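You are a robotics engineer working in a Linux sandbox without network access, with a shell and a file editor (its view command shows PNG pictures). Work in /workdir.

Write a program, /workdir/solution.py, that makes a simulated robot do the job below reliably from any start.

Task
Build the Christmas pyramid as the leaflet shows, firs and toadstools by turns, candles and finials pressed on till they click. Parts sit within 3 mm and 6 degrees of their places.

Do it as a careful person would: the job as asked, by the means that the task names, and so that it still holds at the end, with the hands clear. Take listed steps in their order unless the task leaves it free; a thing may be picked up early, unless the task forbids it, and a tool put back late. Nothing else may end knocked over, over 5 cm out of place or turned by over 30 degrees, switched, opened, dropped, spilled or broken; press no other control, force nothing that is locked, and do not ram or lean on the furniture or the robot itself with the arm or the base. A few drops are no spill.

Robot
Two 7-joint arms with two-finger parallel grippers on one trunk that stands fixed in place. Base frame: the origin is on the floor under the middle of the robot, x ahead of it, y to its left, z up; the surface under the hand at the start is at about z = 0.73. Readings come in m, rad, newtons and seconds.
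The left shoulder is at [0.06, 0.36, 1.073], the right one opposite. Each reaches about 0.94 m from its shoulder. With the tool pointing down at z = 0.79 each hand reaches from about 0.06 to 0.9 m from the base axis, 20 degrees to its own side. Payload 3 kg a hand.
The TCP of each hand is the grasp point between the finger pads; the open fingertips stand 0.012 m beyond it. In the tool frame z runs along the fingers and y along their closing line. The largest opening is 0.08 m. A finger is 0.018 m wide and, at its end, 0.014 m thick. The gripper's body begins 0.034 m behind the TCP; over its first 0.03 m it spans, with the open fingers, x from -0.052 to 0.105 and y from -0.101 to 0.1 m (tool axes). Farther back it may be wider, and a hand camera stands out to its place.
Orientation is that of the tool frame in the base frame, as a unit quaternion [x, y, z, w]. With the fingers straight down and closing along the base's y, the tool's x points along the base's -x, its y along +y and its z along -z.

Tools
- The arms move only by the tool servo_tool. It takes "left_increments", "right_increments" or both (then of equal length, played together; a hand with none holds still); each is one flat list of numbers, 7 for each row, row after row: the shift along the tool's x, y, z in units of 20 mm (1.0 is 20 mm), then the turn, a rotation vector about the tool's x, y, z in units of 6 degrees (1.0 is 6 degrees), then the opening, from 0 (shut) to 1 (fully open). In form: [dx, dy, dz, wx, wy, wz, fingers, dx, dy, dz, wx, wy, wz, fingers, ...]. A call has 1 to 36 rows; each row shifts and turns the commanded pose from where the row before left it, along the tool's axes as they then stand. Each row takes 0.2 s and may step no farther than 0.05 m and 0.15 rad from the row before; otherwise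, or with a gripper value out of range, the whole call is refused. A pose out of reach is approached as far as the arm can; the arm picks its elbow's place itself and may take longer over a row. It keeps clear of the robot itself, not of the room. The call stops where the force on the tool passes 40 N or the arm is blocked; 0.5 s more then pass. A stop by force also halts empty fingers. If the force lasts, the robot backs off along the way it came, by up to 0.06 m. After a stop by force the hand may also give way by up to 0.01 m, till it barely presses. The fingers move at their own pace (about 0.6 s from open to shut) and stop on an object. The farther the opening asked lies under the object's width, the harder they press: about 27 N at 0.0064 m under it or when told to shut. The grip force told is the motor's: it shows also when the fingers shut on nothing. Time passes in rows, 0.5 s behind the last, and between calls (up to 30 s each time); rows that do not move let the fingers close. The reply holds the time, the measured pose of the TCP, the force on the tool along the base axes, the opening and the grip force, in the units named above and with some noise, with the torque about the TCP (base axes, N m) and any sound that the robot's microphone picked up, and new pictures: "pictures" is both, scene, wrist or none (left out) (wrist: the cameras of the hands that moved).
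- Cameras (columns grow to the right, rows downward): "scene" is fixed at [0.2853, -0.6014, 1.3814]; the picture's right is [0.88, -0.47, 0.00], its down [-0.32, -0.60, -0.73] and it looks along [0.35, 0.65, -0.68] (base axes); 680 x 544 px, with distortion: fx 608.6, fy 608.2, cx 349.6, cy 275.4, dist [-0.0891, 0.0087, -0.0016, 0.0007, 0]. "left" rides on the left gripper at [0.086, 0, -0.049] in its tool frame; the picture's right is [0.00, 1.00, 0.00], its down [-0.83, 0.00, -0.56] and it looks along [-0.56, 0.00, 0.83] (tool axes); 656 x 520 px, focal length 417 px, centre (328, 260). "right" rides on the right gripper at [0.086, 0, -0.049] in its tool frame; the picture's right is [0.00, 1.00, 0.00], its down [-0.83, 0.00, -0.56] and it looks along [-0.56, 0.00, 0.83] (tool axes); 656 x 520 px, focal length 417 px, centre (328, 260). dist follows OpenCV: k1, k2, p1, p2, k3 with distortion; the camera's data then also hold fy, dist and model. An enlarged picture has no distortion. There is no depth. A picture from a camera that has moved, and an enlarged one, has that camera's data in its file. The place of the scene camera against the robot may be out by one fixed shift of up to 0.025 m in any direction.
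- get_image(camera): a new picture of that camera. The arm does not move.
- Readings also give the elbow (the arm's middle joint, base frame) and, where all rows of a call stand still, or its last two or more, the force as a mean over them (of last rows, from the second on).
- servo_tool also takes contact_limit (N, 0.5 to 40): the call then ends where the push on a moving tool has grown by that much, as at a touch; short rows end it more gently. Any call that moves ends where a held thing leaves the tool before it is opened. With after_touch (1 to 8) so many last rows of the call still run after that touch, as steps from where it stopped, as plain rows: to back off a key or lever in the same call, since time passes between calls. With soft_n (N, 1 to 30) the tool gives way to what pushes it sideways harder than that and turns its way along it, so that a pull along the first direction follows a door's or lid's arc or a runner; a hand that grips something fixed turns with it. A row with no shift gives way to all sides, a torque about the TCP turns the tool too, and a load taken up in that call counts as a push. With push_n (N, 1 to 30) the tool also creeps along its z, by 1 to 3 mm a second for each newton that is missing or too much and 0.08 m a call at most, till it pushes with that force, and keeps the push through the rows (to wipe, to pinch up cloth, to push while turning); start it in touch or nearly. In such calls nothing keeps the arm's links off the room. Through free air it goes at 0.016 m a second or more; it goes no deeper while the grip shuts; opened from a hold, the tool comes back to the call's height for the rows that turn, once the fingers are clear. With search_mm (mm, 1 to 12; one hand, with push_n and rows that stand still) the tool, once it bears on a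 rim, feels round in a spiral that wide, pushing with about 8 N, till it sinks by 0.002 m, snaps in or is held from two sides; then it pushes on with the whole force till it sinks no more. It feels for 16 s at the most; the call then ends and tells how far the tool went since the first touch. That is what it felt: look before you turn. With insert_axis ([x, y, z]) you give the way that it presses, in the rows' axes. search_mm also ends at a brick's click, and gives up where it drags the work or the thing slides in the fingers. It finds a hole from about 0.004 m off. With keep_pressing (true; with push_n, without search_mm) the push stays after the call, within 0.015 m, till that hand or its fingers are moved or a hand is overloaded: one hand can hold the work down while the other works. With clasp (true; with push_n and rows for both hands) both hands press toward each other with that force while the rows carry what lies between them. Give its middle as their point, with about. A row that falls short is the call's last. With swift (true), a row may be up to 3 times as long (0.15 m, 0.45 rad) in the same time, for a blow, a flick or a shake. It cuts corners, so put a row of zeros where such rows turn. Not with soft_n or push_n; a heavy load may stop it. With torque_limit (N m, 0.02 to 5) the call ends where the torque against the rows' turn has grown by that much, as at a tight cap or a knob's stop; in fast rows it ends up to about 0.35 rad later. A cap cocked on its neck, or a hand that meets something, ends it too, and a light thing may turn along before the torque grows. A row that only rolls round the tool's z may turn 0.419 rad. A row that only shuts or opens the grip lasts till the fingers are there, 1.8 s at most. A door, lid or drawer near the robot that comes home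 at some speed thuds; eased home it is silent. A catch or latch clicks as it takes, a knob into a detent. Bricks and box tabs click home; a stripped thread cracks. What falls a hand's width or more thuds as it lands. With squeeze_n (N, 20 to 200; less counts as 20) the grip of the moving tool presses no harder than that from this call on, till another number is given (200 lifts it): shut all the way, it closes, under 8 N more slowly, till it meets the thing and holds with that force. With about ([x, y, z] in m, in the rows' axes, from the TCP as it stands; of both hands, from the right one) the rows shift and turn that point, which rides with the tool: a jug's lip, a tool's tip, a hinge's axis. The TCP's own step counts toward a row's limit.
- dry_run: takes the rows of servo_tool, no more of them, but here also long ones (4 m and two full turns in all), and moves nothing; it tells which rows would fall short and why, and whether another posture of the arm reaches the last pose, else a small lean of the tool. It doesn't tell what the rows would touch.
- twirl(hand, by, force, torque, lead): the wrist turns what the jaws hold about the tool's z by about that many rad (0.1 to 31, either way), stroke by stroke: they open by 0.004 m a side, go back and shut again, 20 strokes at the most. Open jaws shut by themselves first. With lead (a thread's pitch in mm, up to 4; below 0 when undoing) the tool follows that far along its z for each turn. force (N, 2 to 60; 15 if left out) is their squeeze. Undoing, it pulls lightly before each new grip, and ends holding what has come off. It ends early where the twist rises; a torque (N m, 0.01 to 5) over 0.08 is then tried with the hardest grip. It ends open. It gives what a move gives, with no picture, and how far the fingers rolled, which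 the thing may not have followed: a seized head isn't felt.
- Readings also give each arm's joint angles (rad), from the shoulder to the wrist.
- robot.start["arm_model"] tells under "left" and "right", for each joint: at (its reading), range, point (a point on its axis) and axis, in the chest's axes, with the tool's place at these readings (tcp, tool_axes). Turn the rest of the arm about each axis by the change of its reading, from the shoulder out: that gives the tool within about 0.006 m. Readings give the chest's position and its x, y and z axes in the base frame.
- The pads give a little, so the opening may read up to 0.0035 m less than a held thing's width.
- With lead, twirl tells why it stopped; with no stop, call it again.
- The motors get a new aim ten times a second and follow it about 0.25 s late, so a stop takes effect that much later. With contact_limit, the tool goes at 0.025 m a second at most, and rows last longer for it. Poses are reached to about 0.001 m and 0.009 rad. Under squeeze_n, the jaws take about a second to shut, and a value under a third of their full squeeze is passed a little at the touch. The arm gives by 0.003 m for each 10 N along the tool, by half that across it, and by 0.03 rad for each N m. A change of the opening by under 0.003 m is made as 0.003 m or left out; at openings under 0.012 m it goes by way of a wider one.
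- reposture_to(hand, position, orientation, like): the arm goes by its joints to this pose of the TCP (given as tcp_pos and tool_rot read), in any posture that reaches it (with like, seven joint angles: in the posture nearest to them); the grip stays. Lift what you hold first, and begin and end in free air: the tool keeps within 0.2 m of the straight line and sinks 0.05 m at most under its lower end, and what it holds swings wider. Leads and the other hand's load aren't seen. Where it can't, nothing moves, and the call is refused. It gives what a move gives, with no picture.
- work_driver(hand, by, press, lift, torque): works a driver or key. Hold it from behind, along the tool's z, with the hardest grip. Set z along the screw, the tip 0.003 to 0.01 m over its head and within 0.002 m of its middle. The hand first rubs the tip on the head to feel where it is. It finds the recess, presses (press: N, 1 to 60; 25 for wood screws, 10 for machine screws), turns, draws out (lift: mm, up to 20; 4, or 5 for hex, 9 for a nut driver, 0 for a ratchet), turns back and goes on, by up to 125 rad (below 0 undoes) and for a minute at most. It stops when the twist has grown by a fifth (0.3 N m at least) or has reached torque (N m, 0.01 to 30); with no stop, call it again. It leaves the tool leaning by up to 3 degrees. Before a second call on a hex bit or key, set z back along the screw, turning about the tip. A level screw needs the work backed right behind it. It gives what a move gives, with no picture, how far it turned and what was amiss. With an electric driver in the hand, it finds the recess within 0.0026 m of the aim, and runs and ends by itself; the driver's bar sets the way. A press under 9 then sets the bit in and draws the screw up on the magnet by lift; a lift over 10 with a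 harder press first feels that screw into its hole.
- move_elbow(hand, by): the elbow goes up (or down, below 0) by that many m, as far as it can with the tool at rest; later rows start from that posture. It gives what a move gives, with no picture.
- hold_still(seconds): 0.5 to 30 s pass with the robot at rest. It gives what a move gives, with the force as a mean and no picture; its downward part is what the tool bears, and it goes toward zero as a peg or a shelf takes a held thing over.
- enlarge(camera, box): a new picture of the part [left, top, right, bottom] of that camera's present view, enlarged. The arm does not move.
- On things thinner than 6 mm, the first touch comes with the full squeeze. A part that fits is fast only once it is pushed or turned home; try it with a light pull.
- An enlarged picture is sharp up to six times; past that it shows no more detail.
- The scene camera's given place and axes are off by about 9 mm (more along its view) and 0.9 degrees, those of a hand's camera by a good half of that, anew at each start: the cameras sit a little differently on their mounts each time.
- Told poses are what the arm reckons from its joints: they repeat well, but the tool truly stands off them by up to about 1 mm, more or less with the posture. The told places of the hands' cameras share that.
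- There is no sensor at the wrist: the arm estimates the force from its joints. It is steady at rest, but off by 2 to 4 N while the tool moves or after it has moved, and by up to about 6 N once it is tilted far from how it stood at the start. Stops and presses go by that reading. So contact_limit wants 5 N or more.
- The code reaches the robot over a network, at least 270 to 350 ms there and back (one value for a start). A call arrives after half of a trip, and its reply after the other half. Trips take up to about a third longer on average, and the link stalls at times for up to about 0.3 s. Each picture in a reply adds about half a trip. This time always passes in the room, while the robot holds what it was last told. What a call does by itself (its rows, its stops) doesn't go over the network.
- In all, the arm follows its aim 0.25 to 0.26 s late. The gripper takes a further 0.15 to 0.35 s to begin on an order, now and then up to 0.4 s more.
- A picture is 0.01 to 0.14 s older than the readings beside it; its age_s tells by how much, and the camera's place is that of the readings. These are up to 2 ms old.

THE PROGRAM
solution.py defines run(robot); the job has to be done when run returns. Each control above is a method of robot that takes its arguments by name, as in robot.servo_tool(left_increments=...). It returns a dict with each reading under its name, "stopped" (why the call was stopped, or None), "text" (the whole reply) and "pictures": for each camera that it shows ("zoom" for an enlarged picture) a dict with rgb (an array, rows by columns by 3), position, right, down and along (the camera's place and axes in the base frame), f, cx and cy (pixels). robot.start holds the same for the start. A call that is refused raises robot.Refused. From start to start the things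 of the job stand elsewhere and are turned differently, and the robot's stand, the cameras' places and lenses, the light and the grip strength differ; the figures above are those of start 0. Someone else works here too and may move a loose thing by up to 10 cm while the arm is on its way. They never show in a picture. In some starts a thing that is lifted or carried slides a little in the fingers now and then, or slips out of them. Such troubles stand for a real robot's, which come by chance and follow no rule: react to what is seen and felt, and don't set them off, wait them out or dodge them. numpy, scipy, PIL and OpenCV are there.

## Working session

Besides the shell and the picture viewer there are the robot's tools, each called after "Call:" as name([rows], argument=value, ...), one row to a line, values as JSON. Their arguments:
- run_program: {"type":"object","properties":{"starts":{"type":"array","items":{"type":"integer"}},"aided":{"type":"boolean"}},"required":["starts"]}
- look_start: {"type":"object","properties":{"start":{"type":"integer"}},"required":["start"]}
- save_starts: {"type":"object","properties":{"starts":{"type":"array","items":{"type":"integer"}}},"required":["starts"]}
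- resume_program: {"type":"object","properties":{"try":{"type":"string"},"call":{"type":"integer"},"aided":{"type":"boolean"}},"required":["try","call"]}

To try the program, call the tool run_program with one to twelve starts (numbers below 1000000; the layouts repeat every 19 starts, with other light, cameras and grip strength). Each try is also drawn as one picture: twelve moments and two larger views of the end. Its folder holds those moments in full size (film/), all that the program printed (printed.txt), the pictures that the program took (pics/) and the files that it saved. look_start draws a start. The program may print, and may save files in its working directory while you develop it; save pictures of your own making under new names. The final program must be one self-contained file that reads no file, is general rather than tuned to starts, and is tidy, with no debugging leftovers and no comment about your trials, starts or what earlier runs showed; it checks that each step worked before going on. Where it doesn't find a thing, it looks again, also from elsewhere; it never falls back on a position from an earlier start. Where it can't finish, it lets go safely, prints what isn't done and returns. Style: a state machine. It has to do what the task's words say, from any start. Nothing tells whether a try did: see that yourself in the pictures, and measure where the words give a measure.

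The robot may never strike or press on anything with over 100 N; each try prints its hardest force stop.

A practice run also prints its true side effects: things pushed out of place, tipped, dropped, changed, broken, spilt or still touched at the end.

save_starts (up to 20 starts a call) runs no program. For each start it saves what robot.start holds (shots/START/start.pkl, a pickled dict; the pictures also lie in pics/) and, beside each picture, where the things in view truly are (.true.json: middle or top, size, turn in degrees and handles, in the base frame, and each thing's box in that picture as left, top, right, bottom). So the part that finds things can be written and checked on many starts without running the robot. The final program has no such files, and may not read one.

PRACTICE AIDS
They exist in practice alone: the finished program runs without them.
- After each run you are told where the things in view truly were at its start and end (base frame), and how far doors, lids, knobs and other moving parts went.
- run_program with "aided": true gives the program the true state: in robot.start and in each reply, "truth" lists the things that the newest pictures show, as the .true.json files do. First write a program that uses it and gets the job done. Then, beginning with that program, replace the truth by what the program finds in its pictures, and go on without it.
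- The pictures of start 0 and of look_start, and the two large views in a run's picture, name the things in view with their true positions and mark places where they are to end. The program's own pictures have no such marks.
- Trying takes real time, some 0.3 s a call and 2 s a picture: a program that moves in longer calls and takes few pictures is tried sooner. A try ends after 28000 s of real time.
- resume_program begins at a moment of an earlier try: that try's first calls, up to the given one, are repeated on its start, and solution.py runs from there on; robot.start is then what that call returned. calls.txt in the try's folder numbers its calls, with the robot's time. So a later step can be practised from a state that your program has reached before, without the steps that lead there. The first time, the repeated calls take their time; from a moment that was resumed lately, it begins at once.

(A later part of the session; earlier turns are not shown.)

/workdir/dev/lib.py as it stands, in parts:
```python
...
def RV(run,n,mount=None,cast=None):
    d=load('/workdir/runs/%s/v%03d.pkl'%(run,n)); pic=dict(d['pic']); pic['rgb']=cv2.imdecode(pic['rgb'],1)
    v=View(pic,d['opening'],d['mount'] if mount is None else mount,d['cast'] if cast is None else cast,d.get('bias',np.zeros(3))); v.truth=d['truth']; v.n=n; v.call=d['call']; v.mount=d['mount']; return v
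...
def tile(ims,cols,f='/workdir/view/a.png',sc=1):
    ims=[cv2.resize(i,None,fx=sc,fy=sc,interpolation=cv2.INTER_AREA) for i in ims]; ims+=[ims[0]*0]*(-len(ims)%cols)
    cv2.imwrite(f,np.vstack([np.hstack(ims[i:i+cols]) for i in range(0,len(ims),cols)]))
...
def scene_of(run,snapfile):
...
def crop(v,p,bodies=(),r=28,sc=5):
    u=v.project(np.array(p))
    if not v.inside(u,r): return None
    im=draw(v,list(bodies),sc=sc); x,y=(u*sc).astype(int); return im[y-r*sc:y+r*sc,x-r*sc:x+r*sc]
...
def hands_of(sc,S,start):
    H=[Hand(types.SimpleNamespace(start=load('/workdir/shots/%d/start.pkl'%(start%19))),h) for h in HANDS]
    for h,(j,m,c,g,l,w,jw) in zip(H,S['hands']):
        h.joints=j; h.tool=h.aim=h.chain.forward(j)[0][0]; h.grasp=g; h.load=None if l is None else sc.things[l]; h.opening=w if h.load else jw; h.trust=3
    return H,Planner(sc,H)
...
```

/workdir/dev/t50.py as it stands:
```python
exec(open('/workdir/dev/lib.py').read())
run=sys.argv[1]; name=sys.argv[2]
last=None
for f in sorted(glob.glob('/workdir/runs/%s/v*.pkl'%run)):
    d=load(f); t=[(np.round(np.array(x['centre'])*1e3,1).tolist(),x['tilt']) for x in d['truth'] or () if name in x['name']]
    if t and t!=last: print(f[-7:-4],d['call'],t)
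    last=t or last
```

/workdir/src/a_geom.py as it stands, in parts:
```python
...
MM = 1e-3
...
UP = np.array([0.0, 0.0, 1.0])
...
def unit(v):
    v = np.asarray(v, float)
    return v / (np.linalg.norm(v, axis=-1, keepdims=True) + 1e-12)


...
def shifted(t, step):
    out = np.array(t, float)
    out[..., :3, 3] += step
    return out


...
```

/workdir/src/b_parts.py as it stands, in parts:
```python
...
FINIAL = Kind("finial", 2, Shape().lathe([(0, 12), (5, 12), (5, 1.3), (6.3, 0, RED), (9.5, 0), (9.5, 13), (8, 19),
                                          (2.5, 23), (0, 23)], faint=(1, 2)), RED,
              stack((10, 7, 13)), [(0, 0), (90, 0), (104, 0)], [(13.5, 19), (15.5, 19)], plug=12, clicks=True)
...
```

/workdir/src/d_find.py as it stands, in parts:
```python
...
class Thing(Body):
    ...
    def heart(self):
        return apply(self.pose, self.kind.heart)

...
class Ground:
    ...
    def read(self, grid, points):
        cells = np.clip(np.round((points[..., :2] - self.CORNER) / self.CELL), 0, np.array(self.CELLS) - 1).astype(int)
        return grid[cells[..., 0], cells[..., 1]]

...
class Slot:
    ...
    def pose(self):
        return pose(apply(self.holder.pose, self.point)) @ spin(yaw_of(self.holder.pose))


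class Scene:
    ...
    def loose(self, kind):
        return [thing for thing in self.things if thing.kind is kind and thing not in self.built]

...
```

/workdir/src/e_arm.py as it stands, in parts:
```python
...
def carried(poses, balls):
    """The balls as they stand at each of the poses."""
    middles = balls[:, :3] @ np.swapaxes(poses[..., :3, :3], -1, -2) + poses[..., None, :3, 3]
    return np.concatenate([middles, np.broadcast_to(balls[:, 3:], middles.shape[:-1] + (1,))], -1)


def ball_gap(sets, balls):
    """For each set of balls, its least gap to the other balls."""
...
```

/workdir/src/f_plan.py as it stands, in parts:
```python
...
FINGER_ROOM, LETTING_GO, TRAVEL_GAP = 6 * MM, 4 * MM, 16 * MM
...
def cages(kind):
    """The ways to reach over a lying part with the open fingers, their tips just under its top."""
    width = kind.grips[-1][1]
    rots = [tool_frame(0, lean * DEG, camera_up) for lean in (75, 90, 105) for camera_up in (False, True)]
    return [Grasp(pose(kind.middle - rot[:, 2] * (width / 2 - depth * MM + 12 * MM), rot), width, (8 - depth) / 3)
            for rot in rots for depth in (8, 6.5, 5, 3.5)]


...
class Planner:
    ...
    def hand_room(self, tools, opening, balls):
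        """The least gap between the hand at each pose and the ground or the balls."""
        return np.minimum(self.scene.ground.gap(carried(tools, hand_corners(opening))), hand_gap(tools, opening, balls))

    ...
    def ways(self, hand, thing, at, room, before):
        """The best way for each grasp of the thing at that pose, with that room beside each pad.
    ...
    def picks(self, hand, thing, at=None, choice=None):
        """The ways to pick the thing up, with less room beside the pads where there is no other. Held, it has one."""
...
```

```bash
cd /workdir && grep -n "40 N\|passed\|over " runs/028_start311/log.txt | cut -c1-220; grep -n "stopped" runs/028_start311/log.txt | cut -c1-200; grep -n -i "force" runs/028_start311/calls.txt | head; n=$(grep -n "TROUBLE the fingers shut to 0" runs/028_start309/log.txt | cut -d: -f1); sed -n "$((n-12)),$((n+30))p" runs/028_start309/log.txt | grep -v "swing\|height" | cut -c1-200; python3 dev/t50.py 028_start309 toadstool | head
```

```text
749:   #256 servo r rows 1 lim None -> z 59.1 F [-0.4, -1.5, 1.6] open 19.2 stopped in row 1 (right hand): the force on the tool passed its limit at 40 ['stops so far: 1, the hardest at 40 N']
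751:   #257 servo r rows 6 lim None -> z 108.7 F [-0.3, -2.4, 0.0] open 19.2  ['stops so far: 1, the hardest at 40 N']
756:   #260 servo r rows 1 lim None -> z 272.7 F [-1.2, -0.8, -0.5] open 19.0  ['stops so far: 1, the hardest at 40 N']
761:   #261 servo r rows 7 lim 8 -> z 247.1 F [-0.4, -1.0, 0.4] open 19.0  ['stops so far: 1, the hardest at 40 N']
766:   #262 servo r rows 2 lim 8 -> z 246.7 F [-0.7, -1.5, 0.0] open 19.0  ['stops so far: 1, the hardest at 40 N']
772:   #263 servo r rows 2 lim 8 -> z 246.6 F [-0.2, -1.1, -0.1] open 19.0  ['stops so far: 1, the hardest at 40 N']
780:   #264 servo r rows 10 lim 8 -> z 225.2 F [-0.6, -1.6, 2.4] open 19.0  ['stops so far: 1, the hardest at 40 N']
785:   #265 servo r rows 1 lim None -> z 224.1 F [0.5, -0.7, 1.4] open 28.0  ['stops so far: 1, the hardest at 40 N']
786:   #266 servo r rows 6 lim None -> z 272.8 F [-0.7, -1.0, 0.0] open 28.0  ['stops so far: 1, the hardest at 40 N']
795:   #268 servo r rows 1 lim None -> z 290.1 F [0.5, -1.3, 0.1] open 79.9  ['stops so far: 1, the hardest at 40 N']
509:   #178 servo r rows 9 lim 8 -> z 93.9 F [-1.5, 0.9, 1.6] open 12.7 stopped in row 5 (right hand): the force on the tool changed by as much as  
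517:   #180 servo r rows 8 lim 18.0 -> z 82.9 F [-0.9, -1.5, 1.7] open 12.6 stopped in row 8 (right hand): the force on the tool changed by as much as  ['heard: snap']
568:   #198 servo l rows 8 lim 13.100000000000001 -> z 83.2 F [-0.3, -1.9, 3.8] open 12.7 stopped in row 7 (left hand): the force on the tool changed by as much as w ['heard: snap']
749:   #256 servo r rows 1 lim None -> z 59.1 F [-0.4, -1.5, 1.6] open 19.2 stopped in row 1 (right hand): the force on the tool passed its limit at 40 ['stops so far: 1, the hardest at 40 N']
CHOOSE t=155 call 57 view 33
  plan toadstool left cost 0.9 twist 0 slot tilts 30/30 low at [-4.5  0.  29.6] open 39
APPROACH t=155 call 57 view 33
   #60 servo l rows 1 lim None -> z 89.3 F [-1.3, -0.7, 0.5] open 38.4  
    confirm toadstool v[34] score 0.96 moved [0.8 0.5 0.9] 
   toadstool err [ 0.1 -0.7  1.4] tilt 0/0 z0 10
LOWER t=163 call 60 view 34
   #61 servo l rows 11 lim 8 -> z 40.5 F [-1.4, 0.5, 0.9] open 38.4  
GRIP t=167 call 61 view 34
   #62 servo l rows 1 lim None -> z 40.6 F [-1.4, 0.3, 0.7] open 0.0  
  TROUBLE the fingers shut to 0 mm on the toadstool
RECOVER t=168 call 62 view 34
   #63 servo l rows 1 lim None -> z 40.6 F [-1.4, 0.2, 0.6] open 38.9  
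   #64 servo l rows 6 lim None -> z 90.1 F [-1.6, -0.4, 0.1] open 38.9  
CHOOSE t=172 call 64 view 34
  plan toadstool left cost 0.9 twist 0 slot tilts 30/30 low at [-4.5  0.  29.6] open 39
APPROACH t=172 call 64 view 34
   #66 servo l rows 1 lim None -> z 89.9 F [-0.8, 0.1, 1.1] open 38.9  
    confirm toadstool v[35] score 0.96 moved [ 0.3 -0.2  1. ] 
   toadstool err [0.5 0.4 1.5] tilt 0/0 z0 10
LOWER t=175 call 66 view 35
   #67 servo l rows 11 lim 8 -> z 40.6 F [-1.1, 0.1, 1.4] open 38.9  
GRIP t=178 call 67 view 35
   #68 servo l rows 1 lim None -> z 40.7 F [-1.0, 0.0, 1.5] open 25.8  
LIFT t=180 call 68 view 35
   #69 servo l rows 6 lim None -> z 90.5 F [-1.7, 0.3, 0.4] open 25.8  
CONVEY t=182 call 69 view 35
AIM t=187 call 70 view 35
   #71 servo l rows 1 lim None -> z 132.1 F [2.1, 1.3, 1.5] open 25.8  
    refit v36 q 0.88 [ 0.2 -0.1  0.2] [-0.2 -0.2  0.1] err [-1.1 -1.1  0.5] tilt 0/0 z0 101
    sight v36 True q 0.90 [-0.8 -0.8 -0. ] err [-1.1 -1.   0.7] tilt 0/0 z0 0 tt lean [-5.6 -1.3] yaw -42
    lag [-0.4  0.   0.3] off [ 0.9  1.1 49.1]
   #72 servo l rows 9 lim 8 -> z 92.9 F [1.3, 1.1, 3.0] open 25.8  
    refit v37 q 0.86 [-0.2 -0.   0.1] [-0.1 -0.2  0.1] err [-1.3 -1.   0.6] tilt 0/0 z0 62
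    sight v37 True q 0.85 [ 0.1 -0.  -0.1] err [-1.  -1.   0.7] tilt 0/0 z0 0 tt lean [-6.4 -1.1] yaw -41
    lag [ 0.  -0.2  0.1] off [-0.   0.1 10.3]
INSERT t=191 call 72 view 37
   #73 servo l rows 7 lim 8 -> z 82.1 F [1.7, 0.6, 5.5] open 25.8  
003 3 [([750.0, 365.0, 761.0], 0), ([759.0, 289.0, 761.0], 0)]
035 66 [([750.0, 365.0, 761.0], 0), ([826.0, 284.0, 761.0], 0)]
036 71 [([689.0, 127.0, 853.0], 0), ([826.0, 284.0, 761.0], 0)]
037 72 [([688.0, 126.0, 814.0], 0), ([826.0, 284.0, 761.0], 0)]
038 75 [([688.0, 127.0, 802.0], 2), ([826.0, 284.0, 761.0], 0)]
044 95 [([725.0, 102.0, 802.0], 2), ([826.0, 284.0, 761.0], 0)]
050 114 [([725.0, 102.0, 802.0], 2), ([657.0, 81.0, 853.0], 0)]
051 115 [([725.0, 102.0, 802.0], 2), ([659.0, 80.0, 815.0], 1)]
052 118 [([724.0, 103.0, 804.0], 0), ([658.0, 79.0, 803.0], 0)]
056 130 [([724.0, 103.0, 803.0], 0), ([658.0, 79.0, 803.0], 0)]
```

```bash
cd /workdir && export OMP_NUM_THREADS=1 OPENBLAS_NUM_THREADS=1 && sed -n "661,720p" runs/028_start308/log.txt | grep -v "swing\|height\|lim None" | cut -c1-170 | grep -v "confirm \(foot\|turnt\|fir\|toad\|pillar\|beam\|vane\)"; ls runs/028_start308 | grep "^s2[3-5].*choose" | tr '\n' ' '; cat > dev/t77.py <<'EOF'
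exec(open('/workdir/dev/lib.py').read())
run='028_start308'; f=sorted(glob.glob('/workdir/runs/%s/s2[4-5]*_choose.pkl'%run))[0]
sc,S=scene_of(run,f.split('/')[-1][:-4]); H,P=hands_of(sc,S,308)
t=sc.loose(FINIAL)[0]; print(f,t.pose[:3,3]*1e3,t.pose[:3,2]*10,t.heart*1e3); print([r.pose[:3,3]*1e3 for r in sc.rings])
print('picks',[len(P.picks(h,t)) for h in H])
for room in (LETTING_GO,LETTING_GO/2,1*MM): print(room,[len(P.ways(h,t,t.pose,room,dict.fromkeys(cages(FINIAL),h.joints))) for h in H])
g=sc.ground; i=np.round((t.heart[:2]-g.CORNER)/g.CELL).astype(int); print(((g.ceiling[i[0]-14:i[0]+15:2,i[1]-14:i[1]+15:2]-.73)*1e3).astype(int))
ims=[]
for n in (77,78,79,80,81,87):
    v=RV(run,n); c=crop(v,t.heart,[t]+sc.rings,r=70,sc=3)
    if c is not None: ims.append(c)
tile(ims,3)
EOF
python3 dev/t77.py
```

```text
  plan finial left cost 0.2 twist 0 slot tilts 2/2 up at [ 0.  0. 35.] open 0
APPROACH t=576 call 231 view 84
    sight v85 True q 0.84 [-0.5  0.4  1.2] err [ 0.1 -0.8  0.6] tilt 0/0 z0 0 tt lean [ 0.  -0.5] yaw -25
   finial err [ 1.4 -0.2 -0.1] tilt 0/0 z0 161
TAMP t=589 call 236 view 85
   #237 servo l rows 23 lim 32 -> z 195.6 F [-2.5, 1.6, 27.5] open 0.0  ['heard: snap']
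CHOOSE t=598 call 238 view 86
  TROUBLE no way is free to move the finial
RECOVER t=598 call 238 view 86
CHOOSE t=598 call 238 view 86
REVIEW t=598 call 238 view 86
    confirm finial v[87, 88, 89] score 0.85 moved [-0.8  0.3  0.9] 
    forgot [] missing []
CHOOSE t=613 call 246 view 89
  TROUBLE no way is free to move the finial
RECOVER t=613 call 246 view 89
CHOOSE t=613 call 246 view 89
REVIEW t=613 call 246 view 89
    confirm finial v[90, 91, 92] score 0.88 moved [ 0.7 -0.3 -0.2] 
    forgot [] missing []
CHOOSE t=624 call 252 view 92
  TROUBLE no way is free to move the finial
RECOVER t=624 call 252 view 92
CHOOSE t=624 call 252 view 92
REVIEW t=624 call 252 view 92
    forgot [] missing []
     finial 0.87 [ 707.5 -153.4  750.2] axis [ 9.6  2.9 -0.1] err [ 0.5 -0.   1.1] tilt 91/90 z0 8
   cpu 3.8
CHOOSE t=636 call 258 view 95
  TROUBLE no way is free to move the finial
RECOVER t=636 call 258 view 95
CHOOSE t=636 call 258 view 95
REVIEW t=636 call 258 view 95
s231_choose.pkl s238_choose.pkl s246_choose.pkl s252_choose.pkl s258_choose.pkl /workdir/runs/028_start308/s246_choose.pkl [ 706.8 -153.1  750.6] [ 9.6  2.8 -0.2] [ 717.  -150.   750.4]
[array([695.1, -15.9, 740. ]), array([760.3, -15.8, 740. ]), array([741.2, -70.6, 740. ]), array([ 741.2, -203.7,  740. ]), array([ 739.9, -115.3,  740. ]), array([ 739.9, -159.3,  740. ])]
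picks [0, 0]
0.004 [16, 22]
0.002 [16, 22]
0.001 [16, 21]
[[10 10 10 10 10 10 10 10 10 10 10 10 10 10 10]
 [10 10 10 10 10 10 10 10 10 10 10 10 10 10 10]
 [10 10 10 10 10 10 10 10 10 10 10 10 10 10 10]
 [10 10 10 10 10 10 10 10 10 10 10 10 10 10 10]
 [10 10 10 10 10 10 10 10 10 10 10 10 10 10 10]
 [10 10 10 10 10 10 10 10 10 10 10 10 10 10 10]
 [10 10 10 10 10 10 10 10 10 10 10 10 10 10 10]
 [10 10 10 10 10 10 10 10 10 10 10 10 10 10 10]
 [10 10 10 10 10 10 10 10 10 10 10 10 10 10 10]
 [10 10 10 10 10 10 10 10 10 10 10 10 10 10 10]
 [10 10 10 10 10 10 10 10 10 10 10 10 10 10 10]
 [10 10 10 10 10 10 10 10 10 10 10 10 10 10 10]
 [10 10 10 10 10 10 10 10 10 10 10 10 10 10 10]
 [10 10 10 10 10 10 10 10 10 10 10 10 10 10 10]
 [10 10 10 10 10 10 10 10 10 10 10 10 10 10 10]]
```

View /workdir/view/a.png

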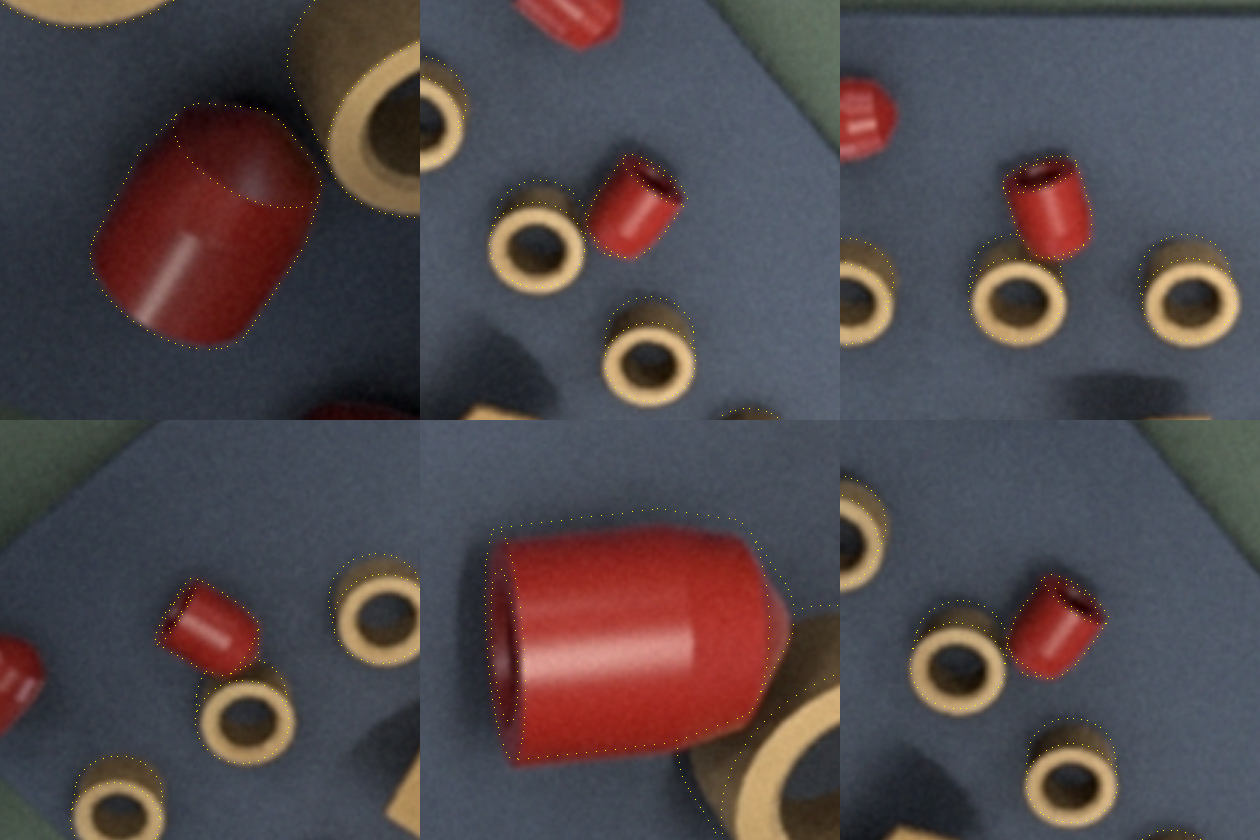

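```bash
cd /workdir && export OMP_NUM_THREADS=1 OPENBLAS_NUM_THREADS=1 && cat > dev/t78.py <<'EOF'
exec(open('/workdir/dev/lib.py').read())
run='028_start308'
sc,S=scene_of(run,'s246_choose'); H,P=hands_of(sc,S,308); thing=sc.loose(FINIAL)[0]; self=P
ground, balls = sc.ground, sc.balls(thing)
ways = [way for hand in self.hands for room in (LETTING_GO, LETTING_GO / 2) for way in self.ways(hand, thing, thing.pose, room, dict.fromkeys(cages(thing.kind), hand.joints)).values() if abs(way.tool[2, 1]) < 0.1]
print(len(ways))
for step in np.outer((-32,-22, -12, 12, 22,32), unit(np.cross(UP, thing.pose[:3, 2]))) * MM:
    at, track = shifted(thing.pose, step), thing.heart + np.outer((0, 1, 1.6), step)
    inland = ground.read(ground.inland, track); strokes=np.outer((0.3, 0.6, 1, 1.3), step)
    print(step*1e3,np.ptp(ground.read(ground.points[..., 2], track)),inland,'gap',ball_gap(carried(at, thing.kind.balls)[None], balls)*1e3,[len(self.picks(hand, thing, at)) for hand in H],
       sum(self.hand_room(shifted(np.tile(way.tool, (4, 1, 1)), strokes), way.opening, balls).min() > 0 for way in ways))
EOF
python3 dev/t78.py; ls -d runs/02[3-8]_* | tr '\n' ' '; grep -h "lies .* mm and\|is not where" runs/0*/log.txt | grep -v "lies [0-9] mm" | sort | uniq -c | sort -rn | head -50
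```

```text
0
[  9.1 -30.7  -0. ] 0.0 [0.1 0.1 0.1] gap [1.8] [0, 0] 0
[  6.2 -21.1  -0. ] 0.0 [0.1 0.1 0.1] gap [-3.7] [0, 0] 0
[  3.4 -11.5  -0. ] 0.0 [0.1 0.1 0.1] gap [-4.4] [8, 32] 0
[-3.4 11.5  0. ] 0.0 [0.1 0.1 0.1] gap [10.5] [0, 0] 0
[-6.2 21.1  0. ] 0.0 [0.1 0.1 0.1] gap [7.9] [24, 32] 0
[-9.1 30.7  0. ] 0.0 [0.1 0.1 0.1] gap [8.1] [24, 34] 0
runs/023_start196 runs/023_start199 runs/023_start202 runs/023_start203 runs/023_start209 runs/023_start210 runs/024_start212 runs/024_start213 runs/024_start214 runs/024_start216 runs/024_start217 runs/024_start219 runs/025_start105 runs/025_start205 runs/025_start207 runs/025_start208 runs/025_start219 runs/025_start49 runs/026_start304 runs/026_start305 runs/026_start306 runs/026_start307 runs/026_start318 runs/026_start320 runs/027_start320 runs/028_start308 runs/028_start309 runs/028_start310 runs/028_start311 runs/028_start312 runs/028_start313      14   TROUBLE the turntable is not where it was
      2   TROUBLE the finial is not where it was
      1   TROUBLE the turntable lies 57 mm and 22 degrees off
      1   TROUBLE the turntable lies 118 mm and 29 degrees off
      1   TROUBLE the toadstool lies 80 mm and 81 degrees off
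      1   TROUBLE the toadstool lies 56 mm and 0 degrees off
      1   TROUBLE the toadstool is not where it was
      1   TROUBLE the foot lies 86 mm and 10 degrees off
      1   TROUBLE the foot lies 31 mm and 3 degrees off
      1   TROUBLE the fir lies 52 mm and 100 degrees off
      1   TROUBLE the fir lies 15 mm and 6 degrees off
      1   TROUBLE the finial lies 74 mm and 121 degrees off
      1   TROUBLE the finial lies 43 mm and 17 degrees off
      1   TROUBLE the finial lies 30 mm and 27 degrees off
      1   TROUBLE the beam lies 15 mm and 31 degrees off
      1   TROUBLE the beam lies 12 mm and 6 degrees off
```

```bash
cd /workdir && ls src dev | head -150 && wc -l src/*.py && cat src/f_plan.py
```

```text
dev:
ba0.py
base.py
colours.npy
e1.py
e2.py
e3.py
e4.py
e5.py
ed.py
final_v1.py
final_v2.py
geo.py
hook.py
kin0.py
lay.py
lay0.pkl
lay1.pkl
lay10.pkl
lay11.pkl
lay12.pkl
lay13.pkl
lay14.pkl
lay15.pkl
lay16.pkl
lay17.pkl
lay18.pkl
lay2.pkl
lay3.pkl
lay4.pkl
lay5.pkl
lay6.pkl
lay7.pkl
lay8.pkl
lay9.pkl
lg.sh
lib.py
listing.py
mont.py
mont2.py
off.py
pfit.py
rect.py
rposes.pkl
stats.py
t1.py
t10.py
t11.py
t12.py
t13.py
t14.py
t15.py
t16.py
t17.py
t18.py
t19.py
t2.py
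t20.py
t21.py
t22.py
t23.py
t24.py
t3.py
t30.py
t31.py
t32.py
t33.py
t34.py
t35.py
t36.py
t37.py
t4.py
t40.py
t41.py
t42.py
t5.py
t50.py
t51.py
t52.py
t53.py
t54.py
t55.py
t56.py
t57.py
t58.py
t59.py
t6.py
t60.py
t61.py
t62.py
t63.py
t64.py
t65.py
t66.py
t67.py
t68.py
t69.py
t7.py
t70.py
t71.py
t72.py
t73.py
t74.py
t75.py
t76.py
t77.py
t78.py
t8.py
t9.py
tile.py

src:
a_geom.py
b_parts.py
c_fit.py
d_find.py
e_arm.py
f_plan.py
g_hand.py
h_job.py
   272 src/a_geom.py
   140 src/b_parts.py
   327 src/c_fit.py
   588 src/d_find.py
   142 src/e_arm.py
   385 src/f_plan.py
   102 src/g_hand.py
   511 src/h_job.py
  2467 total


# ------------------------------------------------------------------ planning

FINGER_ROOM, LETTING_GO, TRAVEL_GAP = 6 * MM, 4 * MM, 16 * MM
BEAM_ROLL = 30 * DEG  # a beam that leans on something is taken by two opposite edges


class Grasp:
    """The tool's pose in a part's frame, and the part's width between the pads. Only firm ones serve for building."""

    def __init__(self, tool, width, cost=0.0, firm=True):
        self.tool, self.width, self.cost, self.firm = tool, width, cost, firm


@functools.lru_cache(maxsize=None)
def grasps(kind):
    """All the ways to hold a kind, but for the turn about its axis."""
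    found = []

    def add(point, rot, width, cost, firm=True):
        tool = pose(np.multiply(point, MM) - rot[:, 2] * 3 * MM, rot)
        blind = kind.turned and angle_between(UP, inverse(tool @ LENS)[:3, 3]) > 38 * DEG
        found.append(Grasp(tool, width, cost + 2 * blind, firm))

    leans = [(0, False)] + list(itertools.product(np.arange(15, 140, 15) * DEG, (False, True)))
    for (rank, (height, width)), (lean, camera_up) in itertools.product(enumerate(kind.grips), leans):
        rot, cost, height = tool_frame(0, lean, camera_up), 0.4 * rank + 0.5 * lean ** 2, height / MM
        if kind is FOOT:
            for k in range(12 * (lean < 40 * DEG)):
                add(UP * (height + 4 * math.sin(lean)), tool_frame(k * 15 * DEG, lean, camera_up), width, cost)
        elif kind is BEAM:
            for along in (-60, -45, -30, 0, 30) * int(lean < 50 * DEG):
                over = UP * (5 + 4 * math.sin(lean))
                add(over + (along, 0, height), rot, width, cost)
                for rolled in (turn((-BEAM_ROLL, 0, 0)), turn((BEAM_ROLL, 0, 0))):
                    add(rolled @ over + (along, 0, height), rolled @ rot, width + 2.3 * MM, cost + 2, False)
        else:
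            add((0, 0, height), rot, width, cost)
            for out in (3, 5.5) * int(lean > 20 * DEG and kind is not VANE):
                add((-out, 0, height), rot, width, cost + 0.1 * out)
    if kind is FINIAL:
        for out in (0, 3, 5.5):
            add((-out, 0, 11.5), np.array([[0, 0, 1.0], [1, 0, 0], [0, 1, 0]]), 23 * MM, 2, False)
    return [grasp for grasp in found
            if hand_gap(grasp.tool[None], grasp.width + 2 * FINGER_ROOM, kind.balls) > -0.5 * MM]


@functools.lru_cache(maxsize=None)
def cages(kind):
    """The ways to reach over a lying part with the open fingers, their tips just under its top."""
    width = kind.grips[-1][1]
    rots = [tool_frame(0, lean * DEG, camera_up) for lean in (75, 90, 105) for camera_up in (False, True)]
    return [Grasp(pose(kind.middle - rot[:, 2] * (width / 2 - depth * MM + 12 * MM), rot), width, (8 - depth) / 3)
            for rot in rots for depth in (8, 6.5, 5, 3.5)]


class Way:
    """How a hand holds a part at one place: the tool's pose, and its posture when it hovers over that by rise."""

    def __init__(self, hand, grasp, tool, room, rise, joints, cost):
        self.hand, self.grasp, self.tool, self.rise, self.joints, self.cost = hand, grasp, tool, rise, joints, cost
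        self.opening = grasp.width + 2 * room


class Goal:
    """A pose to bring a part to: a slot of the pyramid, or else a free spot, on which it comes to lie at rest."""

    def __init__(self, at, slot=None, cost=0.0, rest=None):
        self.pose, self.slot, self.cost, self.rest = at, slot, cost, at if rest is None else rest


class Carry:
    """A thing, how it is picked up, and how it is set down at a goal.

    With twist the turntable is turned by that angle instead, and with shove the thing is pushed by that step.
    """

    def __init__(self, thing, pick, goal, place, later=0.0, twist=0.0, shove=None):
        self.thing, self.pick, self.goal, self.place, self.twist, self.shove = thing, pick, goal, place, twist, shove
        self.cost = pick.cost + place.cost + goal.cost + later + thing.failures[pick.hand, pick.grasp]


def cheapest(options):
    return min(filter(None, options), key=lambda option: option.cost, default=None)


class Planner:
    """Works out how the hands can take things and get about in the scene."""

    def __init__(self, scene, hands):
        self.scene, self.hands = scene, hands

    def hand_room(self, tools, opening, balls):
        """The least gap between the hand at each pose and the ground or the balls."""
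        return np.minimum(self.scene.ground.gap(carried(tools, hand_corners(opening))), hand_gap(tools, opening, balls))

    def room(self, sets, balls):
        return np.minimum(self.scene.ground.gap(sets), ball_gap(sets, balls))

    def ways(self, hand, thing, at, room, before):
        """The best way for each grasp of the thing at that pose, with that room beside each pad.

        before gives the grasps to try, each with the posture from which the arm comes.
        """
        kind, balls, chain, choice = thing.kind, self.scene.balls(thing), hand.chain, list(before)
        if norm(at[:3, 3] - chain.points[0]) > 1.03 or not choice:
            return {}
        spins = np.array([0, math.pi])
        if kind.turned:
            tilt = angle_between(UP, at[:3, 2])
            at = pose(at[:3, 3], turn(UP * math.atan2(at[1, 2], at[0, 2])) @ turn((0, tilt, 0)))
            spins = np.arange(0, 360, 15 if tilt < 0.5 else 5) * DEG
        which = np.repeat(np.arange(len(choice)), len(spins))
        widths, costs = np.array([(grasp.width, grasp.cost) for grasp in choice])[which].T
        tools = at @ spun(np.resize(spins, len(which)), np.array([grasp.tool for grasp in choice])[which])
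        keep = np.flatnonzero((tools[:, 2, 2] < 0.05) & (np.abs(tools[:, 2, 1]) < (0.8 if kind is BEAM else 0.4)))
        own = carried(at, kind.balls)
        rises = np.maximum(np.max(own[:, 2] + own[:, 3]) + 35 * MM - tools[:, 2, 3], max(kind.plug + 25 * MM, 50 * MM))
        gaps = np.full(len(tools), 0.1)
        for share in (0, 0.25, 0.5, 0.75, 1):
            for width in np.unique(widths[keep]):
                same = keep[widths[keep] == width]
                raised = shifted(tools[same], np.outer(rises[same] * share, UP))
                gaps[same] = np.minimum(gaps[same], self.hand_room(raised, width + 2 * room, balls) - 4 * MM * share)
            keep = keep[gaps[keep] > 0]
        if not len(keep):
            return {}
        low, reached = chain.solve(tools[keep])
        keep, low = keep[reached], low[reached]
        if not len(keep):
            return {}
        high, reached = chain.solve(shifted(tools[keep], np.outer(rises[keep], UP)), low)
        reached &= np.minimum(self.room(chain.links(low), balls), self.room(chain.links(high), balls)) > 5 * MM
        total = (costs[keep] / 2 + np.maximum(chain.strain(low)[0], chain.strain(high)[0])
                 + 2 * np.maximum(1 - gaps[keep] / (7 * MM), 0) ** 2 + 3 * tools[keep, 2, 1] ** 2
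                 + 0.06 * norm(high - np.array(list(before.values()))[which[keep]]))
        for width in np.unique(widths[keep]):
            tight = self.scene.ground.gap(carried(tools[keep], hand_corners(width + 2 * room + 5 * MM))) < -1 * MM
            bumped = sum(hand_gap(tools[keep], width + 2 * room, bump) < 0 for bump in thing.bumps)
            total += (widths[keep] == width) * (1.5 * tight + 2 * bumped)
        return {choice[which[k]]: Way(hand, choice[which[k]], tools[k], room, rises[k], high[i], total[i])
                for i in np.argsort(-total) for k in [keep[i]] if reached[i]}

    def picks(self, hand, thing, at=None, choice=None):
        """The ways to pick the thing up, with less room beside the pads where there is no other. Held, it has one."""
        if hand.load is thing and at is None:
            grasp = Grasp(inverse(hand.grasp), hand.opening, firm=hand.trust > 0)
            return {grasp: Way(hand, grasp, hand.tool, 0, 0, hand.joints, 0)}
        if at is None and any(other.load for other in self.hands):
            return {}
        at, before = thing.pose if at is None else at, dict.fromkeys(choice or grasps(thing.kind), hand.joints)
        ways = {}
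        for penalty, room in enumerate((FINGER_ROOM, FINGER_ROOM / 2, FINGER_ROOM / 4)):
            if all(way.cost > penalty + 0.5 or not grasp.firm for grasp, way in ways.items()):
                for grasp, way in self.ways(hand, thing, at, room, before).items():
                    way.cost += penalty
                    ways[grasp] = cheapest([way, ways.get(grasp)])
        return ways

    def places(self, hand, thing, goal, picks):
        loose = [other.balls for other in self.scene.others(thing) if not other.slot and other.kind is not FOOT]
        if any(ball_gap(carried(goal.pose, thing.kind.balls)[None], balls) < -3 * MM for balls in loose):
            return {}
        before = {grasp: way.joints for grasp, way in picks.items() if grasp.firm or not goal.slot}
        return self.ways(hand, thing, goal.pose, LETTING_GO, before)

    def direct(self, picks, goals):
        """The best way to take one of the things to one of the goals in one grasp."""
        return cheapest(Carry(thing, ways[grasp], goal, place) for (hand, thing), ways in picks.items()
                        for goal in goals for grasp, place in self.places(hand, thing, goal, ways).items())

    def relay(self, thing, picks, goals):
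        """The best way to set the thing down on a free spot from which one more grasp takes it to a goal."""
        kind, found, ends = thing.kind, [], {hand: {} for hand in self.hands}
        for hand, goal in itertools.product(self.hands, goals):
            firm = {grasp: hand.joints for grasp in grasps(kind) if grasp.firm}
            for grasp, way in self.ways(hand, thing, goal.pose, LETTING_GO, firm).items():
                ends[hand][grasp] = cheapest([way, ends[hand].get(grasp)])
        rests, headings = [resting(kind, 0)] * (kind in (FIR, TOADSTOOL, CANDLE, FINIAL, VANE)), np.arange(8) * 45 * DEG
        for tilt, _ in kind.rests[1:3 if kind is TURNTABLE else 2] if kind is not VANE else ():
            rests += list(spun(headings, resting(kind, tilt)))
        if kind is BEAM:
            rests += list(spun(headings, resting(kind, 0, roll=BEAM_ROLL)))
        for spot, rest in itertools.product(self.free_spots(thing), rests):
            rolls = kind not in (FIR, TOADSTOOL) and rest[2, 2] < 0.9
            at = shifted(rest, spot)
            goal = Goal(at, None, norm(spot - thing.heart) + 2 * rolls, levelled(at, spot[2]) if kind is BEAM else at)
            firsts = [(picks[hand, thing][grasp], way) for hand in self.hands
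                      for grasp, way in self.places(hand, thing, goal, picks[hand, thing]).items()]
            seconds = [way.cost + ends[hand][grasp].cost for hand in self.hands if firsts and ends[hand]
                       for grasp, way in self.ways(hand, thing, goal.rest, FINGER_ROOM,
                                                   dict.fromkeys(ends[hand], hand.joints)).items()]
            found += [Carry(thing, pick, goal, place, min(seconds, default=20) - 1) for pick, place in firsts]
        return cheapest(found)

    def shoving(self, thing, goals):
        """The best way to push a lying thing clear of what it lies beside, between the open fingers; or None."""
        ground, balls, found = self.scene.ground, self.scene.balls(thing), []
        if thing.upright or not thing.kind.turned:
            return None
        ways = [way for hand in self.hands for room in (LETTING_GO, LETTING_GO / 2) for way in
                self.ways(hand, thing, thing.pose, room, dict.fromkeys(cages(thing.kind), hand.joints)).values()
                if abs(way.tool[2, 1]) < 0.1]
        for way in ways:
            way.cost += 3 * (1 + way.tool[2, 2]) + 0.4 * (way.opening < way.grasp.width + 1.5 * LETTING_GO)
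            way.cost += thing.kind in (FIR, TOADSTOOL)
        for step in np.outer((-22, -12, 12, 22), unit(np.cross(UP, thing.pose[:3, 2]))) * MM:
            at, track = shifted(thing.pose, step), thing.heart + np.outer((0, 1, 1.6), step)
            inland = ground.read(ground.inland, track)
            if (np.ptp(ground.read(ground.points[..., 2], track)) > 0 or inland[-1] < min(20 * MM, inland[0])
                    or ball_gap(carried(at, thing.kind.balls)[None], balls) < 0):
                continue
            picks = {(hand, thing): self.picks(hand, thing, at) for hand in self.hands}
            after, strokes = self.direct(picks, goals), np.outer((0.3, 0.6, 1, 1.3), step)
            found += [Carry(thing, way, Goal(at), way, after.cost if after else 8, shove=step) for way in ways
                      if any(picks.values())
                      and self.hand_room(shifted(np.tile(way.tool, (4, 1, 1)), strokes), way.opening, balls).min() > 0]
        return cheapest(found)

    def twisting(self, angle):
        """How to turn the turntable by its rod, or None."""
        turntable, found = self.scene.placed(TURNTABLE)[0], []
        for hand in self.hands:
            for way in self.picks(hand, turntable, choice=grasps(TURNTABLE)[:1] + grasps(TURNTABLE)[1:3]).values():
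                for twist in (angle, angle - math.copysign(2 * math.pi, angle)):
                    joints, balls = way.joints, self.scene.balls(turntable)
                    for tool in twist_path(way.tool, turntable, twist):
                        joints, reached = hand.chain.solve(tool, joints)
                        if not reached or self.hand_room(tool[None], way.opening, balls) < 3 * MM:
                            break
                    else:
                        found.append(Carry(turntable, way, Goal(None, cost=0.1 * abs(twist)), way, twist=twist))
        return cheapest(found)

    def tamping(self, thing):
        """How to press on the top of a built part with shut fingers, or None."""
        top, taps = UP * thing.shape.corners[:, 2].max(), []
        for lean, camera_up in itertools.product((0, 15, 75, 90), (False, True)):
            rot = tool_frame(0, lean * DEG, camera_up)
            touching = (0, 0, 12) if lean < 45 else (-8.75 if camera_up else 8.75, 0, 3)
            taps.append(Grasp(pose(top - rot @ touching * MM, rot), 0, 1.5 * (lean % 90 > 0)))
        return cheapest(Carry(thing, way, Goal(thing.pose, thing.slot), way) for hand in self.hands
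                        for way in self.ways(hand, thing, thing.pose, 0, dict.fromkeys(taps, hand.joints)).values())

    def next_move(self, kind):
        """The carry that best brings a part of that kind on toward its place, or None."""
        def goals():
            return [Goal(slot.pose, slot) for slot in self.scene.slots(kind)]

        picks = {(hand, thing): self.picks(hand, thing) for hand in self.hands for thing in self.scene.loose(kind)}
        best, ends = self.direct(picks, goals()), goals()
        if kind in (FIR, TOADSTOOL) and (not best or best.cost > 2):
            for angle in np.array([1, -1, 2, -2, 3, -3, 4]) * 45 * DEG:
                self.scene.twist(angle)
                after, ends = self.direct(picks, goals()), ends + goals()
                self.scene.twist(-angle)
                if after and (not best or after.cost + (0.2 if best.twist else 1) < best.cost):
                    twist = self.twisting(angle)
                    if twist:
                        best, twist.cost = twist, after.cost
        if (not best or best.cost > 4) and not any(hand.load for hand in self.hands):
            best = cheapest([best] + [self.shoving(thing, ends) for thing in self.scene.loose(kind)])
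        if not best or best.cost > 4.5 or best.shove is not None:
            movable = [thing for thing in self.scene.loose(kind) if any(picks[hand, thing] for hand in self.hands)]
            best = cheapest([best] + [self.relay(thing, picks, ends) for thing in movable[:2]])
        return best

    def rescue(self):
        """How to set a part that may roll off its board down on a safe spot, or None."""
        goals = [Goal(shifted(slot.pose, UP * (SHOULDER + BEAM_HEIGHT) * MM)) for slot in self.scene.slots(PILLAR)]
        return cheapest(self.relay(thing, {(hand, thing): self.picks(hand, thing) for hand in self.hands}, goals)
                        for thing in self.scene.brinking() if sum(thing.failures.values()) < 1.5)

    def foot_move(self):
        """How to bring the foot to a clear spot of the bare table in easy reach of both arms; None if it may stay."""
        ground, foot = self.scene.ground, self.scene.loose(FOOT)[0]
        spots = ground.spots(10 * MM, foot.pose[:3, 3], 0.2)
        spots = spots[spots[:, 2] == TABLE_TOP]
        spots = spots[(ground.flat(spots) > 0.104) & (ground.read(ground.inland, spots) > 0.112)]
        room = self.elbow_room(spots, foot) - 0.096
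        spots, room = spots[room > 8 * MM], room[room > 8 * MM]
        left, right = (norm(spots[:, :2] - hand.chain.points[0, :2]) for hand in self.hands)
        costs = 0.4 * left + 0.6 * right + 1.5 * np.maximum(0.04 - room, 0)
        goal = Goal(pose(spots[np.argmin(costs)] if len(spots) else foot.pose[:3, 3]) @ spin(-10 * DEG))
        distance, angle = apart(foot.pose, matched(foot.pose, goal.pose, False))
        if distance > 15 * MM or angle > 20 * DEG or any(hand.load for hand in self.hands):
            return self.direct({(hand, foot): self.picks(hand, foot) for hand in self.hands}, [goal])
        return None

    def elbow_room(self, spots, thing):
        """How far the spots are from all other things, seen from above."""
        balls = self.scene.balls(thing)
        return np.array([np.min(norm(balls[:, :2] - spot[:2]) - balls[:, 3], initial=1) for spot in spots])

    def free_spots(self, thing, count=4):
        """Level spots, apart from each other, with room for the thing and a hand."""
        ground, size, chosen = self.scene.ground, min(thing.kind.size, 0.087), []
        spots = ground.spots(15 * MM)
        spots = spots[(ground.read(ground.inland, spots) > size + 35 * MM) & (spots[:, 0] < 0.9)
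                      & (ground.flat(spots) > min(size + 12 * MM, 0.07))]
        room = self.elbow_room(spots, thing) - size
        worth = (np.minimum(room, 0.08) + 0.6 * np.minimum(ground.read(ground.inland, spots), 0.1)
                 + 5 * np.minimum(ground.flat(spots) - size - 12 * MM, 0)
                 - 0.25 * norm(spots[:, :2] - (0.3, thing.heart[1] / 2)))
        for k in np.argsort(-worth):
            if room[k] > 20 * MM and len(chosen) < count and all(norm(spots[k] - spot) > 0.11 for spot in chosen):
                chosen.append(spots[k])
        return chosen

    def viewpoint(self, hand, point, bearing, tilt, distance):
        """A clear posture from which the camera looks at the point, as near as can be to the given view; or None."""
        changes = sorted(itertools.product((0, 1, -1, 2, -2), (0, 1, 2, 3, 4.5), (0, 1, 2, 3)),
                         key=lambda change: sum(map(abs, change)))
        rots = [tool_frame(bearing + a * 15 * DEG, tilt + b * 10 * DEG) for a, b, _ in changes]
        joints, reached = hand.chain.solve([pose(point - rot @ (LENS[:3, 2] * (distance + 0.04 * c) + LENS[:3, 3]), rot)
                                            for rot, (_, _, c) in zip(rots, changes)])
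        reached &= self.clearances(hand, joints, self.obstacles(hand))[1] > 25 * MM
        return joints[np.argmax(reached)] if reached.any() else None

    def obstacles(self, hand):
        return np.vstack([self.scene.balls(hand.load)] + [other.balls() for other in self.hands if other is not hand])

    def clearances(self, hand, joints, balls):
        """For rows of joint angles: the tool's poses, and the least gap of the arm, the hand and its load."""
        tools = hand.chain.forward(joints)[0]
        gaps = np.minimum(self.hand_room(tools, hand.opening, balls), self.room(hand.chain.links(joints), balls))
        if hand.load:
            gaps = np.minimum(gaps, self.room(carried(tools @ hand.grasp, hand.load.kind.balls), balls))
        return tools, gaps

    def passable(self, hand, a, b, balls, ends, end_gaps, widening):
        """Whether the arm can go straight from posture to posture. Near the route's ends, smaller gaps will do."""
        count = 3 + int(np.abs(b - a) @ (0.7, 0.7, 0.4, 0.5, 0.3, 0.3, 0.13) / 0.02)
        shares = np.linspace(0, 1, count)[:, None]
        points = hand.chain.forward(a + (b - a) * shares)[0][:, :3, 3]
        line = points[0] + (points[-1] - points[0]) * shares
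        if points[:, 2].min() < line[:, 2].min() - 0.035 or norm(points - line).max() > 0.15:
            return False
        for part in np.array_split(np.arange(count), 1 + count // 10):
            gaps = self.clearances(hand, a + (b - a) * shares[part], balls)[1]
            eased = end_gaps - 2 * MM + widening * norm(points[part, None] - ends)
            if np.any(gaps < np.minimum(TRAVEL_GAP, eased.min(1))):
                return False
        return True

    def route(self, hand, goal, barred=(), widening=0.12):
        """The postures through which the arm gets to the goal posture, or None. None of barred may be the first."""
        balls, nodes = self.obstacles(hand), np.array([hand.joints, goal])
        tools, end_gaps = self.clearances(hand, nodes, balls)
        end_gaps[1] = max(end_gaps[1], 2 * MM)
        seeds = [hand.joints + (goal - hand.joints) * share for share in (0, 1, 0.25, 0.5, 0.75)]
        middles = hand.chain.forward(seeds)[0]
        middles[2:, :3, 3] = [blend(*tools, share)[:3, 3] for share in (0.25, 0.5, 0.75)]
        lifts = [(0, 0, 0.04), (0, 0, 0.09), (0, 0, 0.15), (-0.03, 0, 0.22), (-0.12, 0, 0.12), (-0.12, 0, 0.28)]
        backs = [shifted(middles[:2] @ pose(-UP * back), UP * lift) for back, lift in ((0.04, 0.02), (0.08, 0.08))]
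        nodes = np.vstack([nodes, hand.chain.solve(np.vstack([shifted(middles, lift) for lift in lifts] + backs),
                                                   seeds * len(lifts) + seeds[:2] * len(backs))[0]])
        points = hand.chain.forward(nodes)[0][:, :3, 3]
        costs = 0.5 + np.abs(nodes[:, None] - nodes).max(2) + 2 * norm(points[:, None] - points)
        costs[:, 2:][:, self.clearances(hand, nodes[2:], balls)[1] < min(TRAVEL_GAP, end_gaps.min() - 2 * MM)] = np.inf
        costs[0, [k for k, node in enumerate(nodes) if any(np.allclose(node, bar) for bar in barred)]] = np.inf
        open_edges = set()
        for _ in range(150):
            lengths, before = dijkstra(costs, indices=0, return_predecessors=True)
            if np.isinf(lengths[1]):
                break
            path = [1]
            while path[0]:
                path.insert(0, before[path[0]])
            for edge in zip(path, path[1:]):
                a, b = nodes[list(edge)]
                if edge not in open_edges and not self.passable(hand, a, b, balls, points[:2], end_gaps, widening):
                    costs[edge] = np.inf
                    break
                open_edges.add(edge)
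            else:
                return nodes[path[1:]]
        return self.route(hand, goal, barred, 0.02) if widening > 0.02 else None


def twist_path(tool, turntable, angle):
    """The tool's poses as it turns the turntable."""
    axis = pose(turntable.pose[:3, 3])
    return axis @ spun(np.linspace(0, angle, 2 + int(abs(angle) / 0.3))[1:], inverse(axis) @ tool)
```

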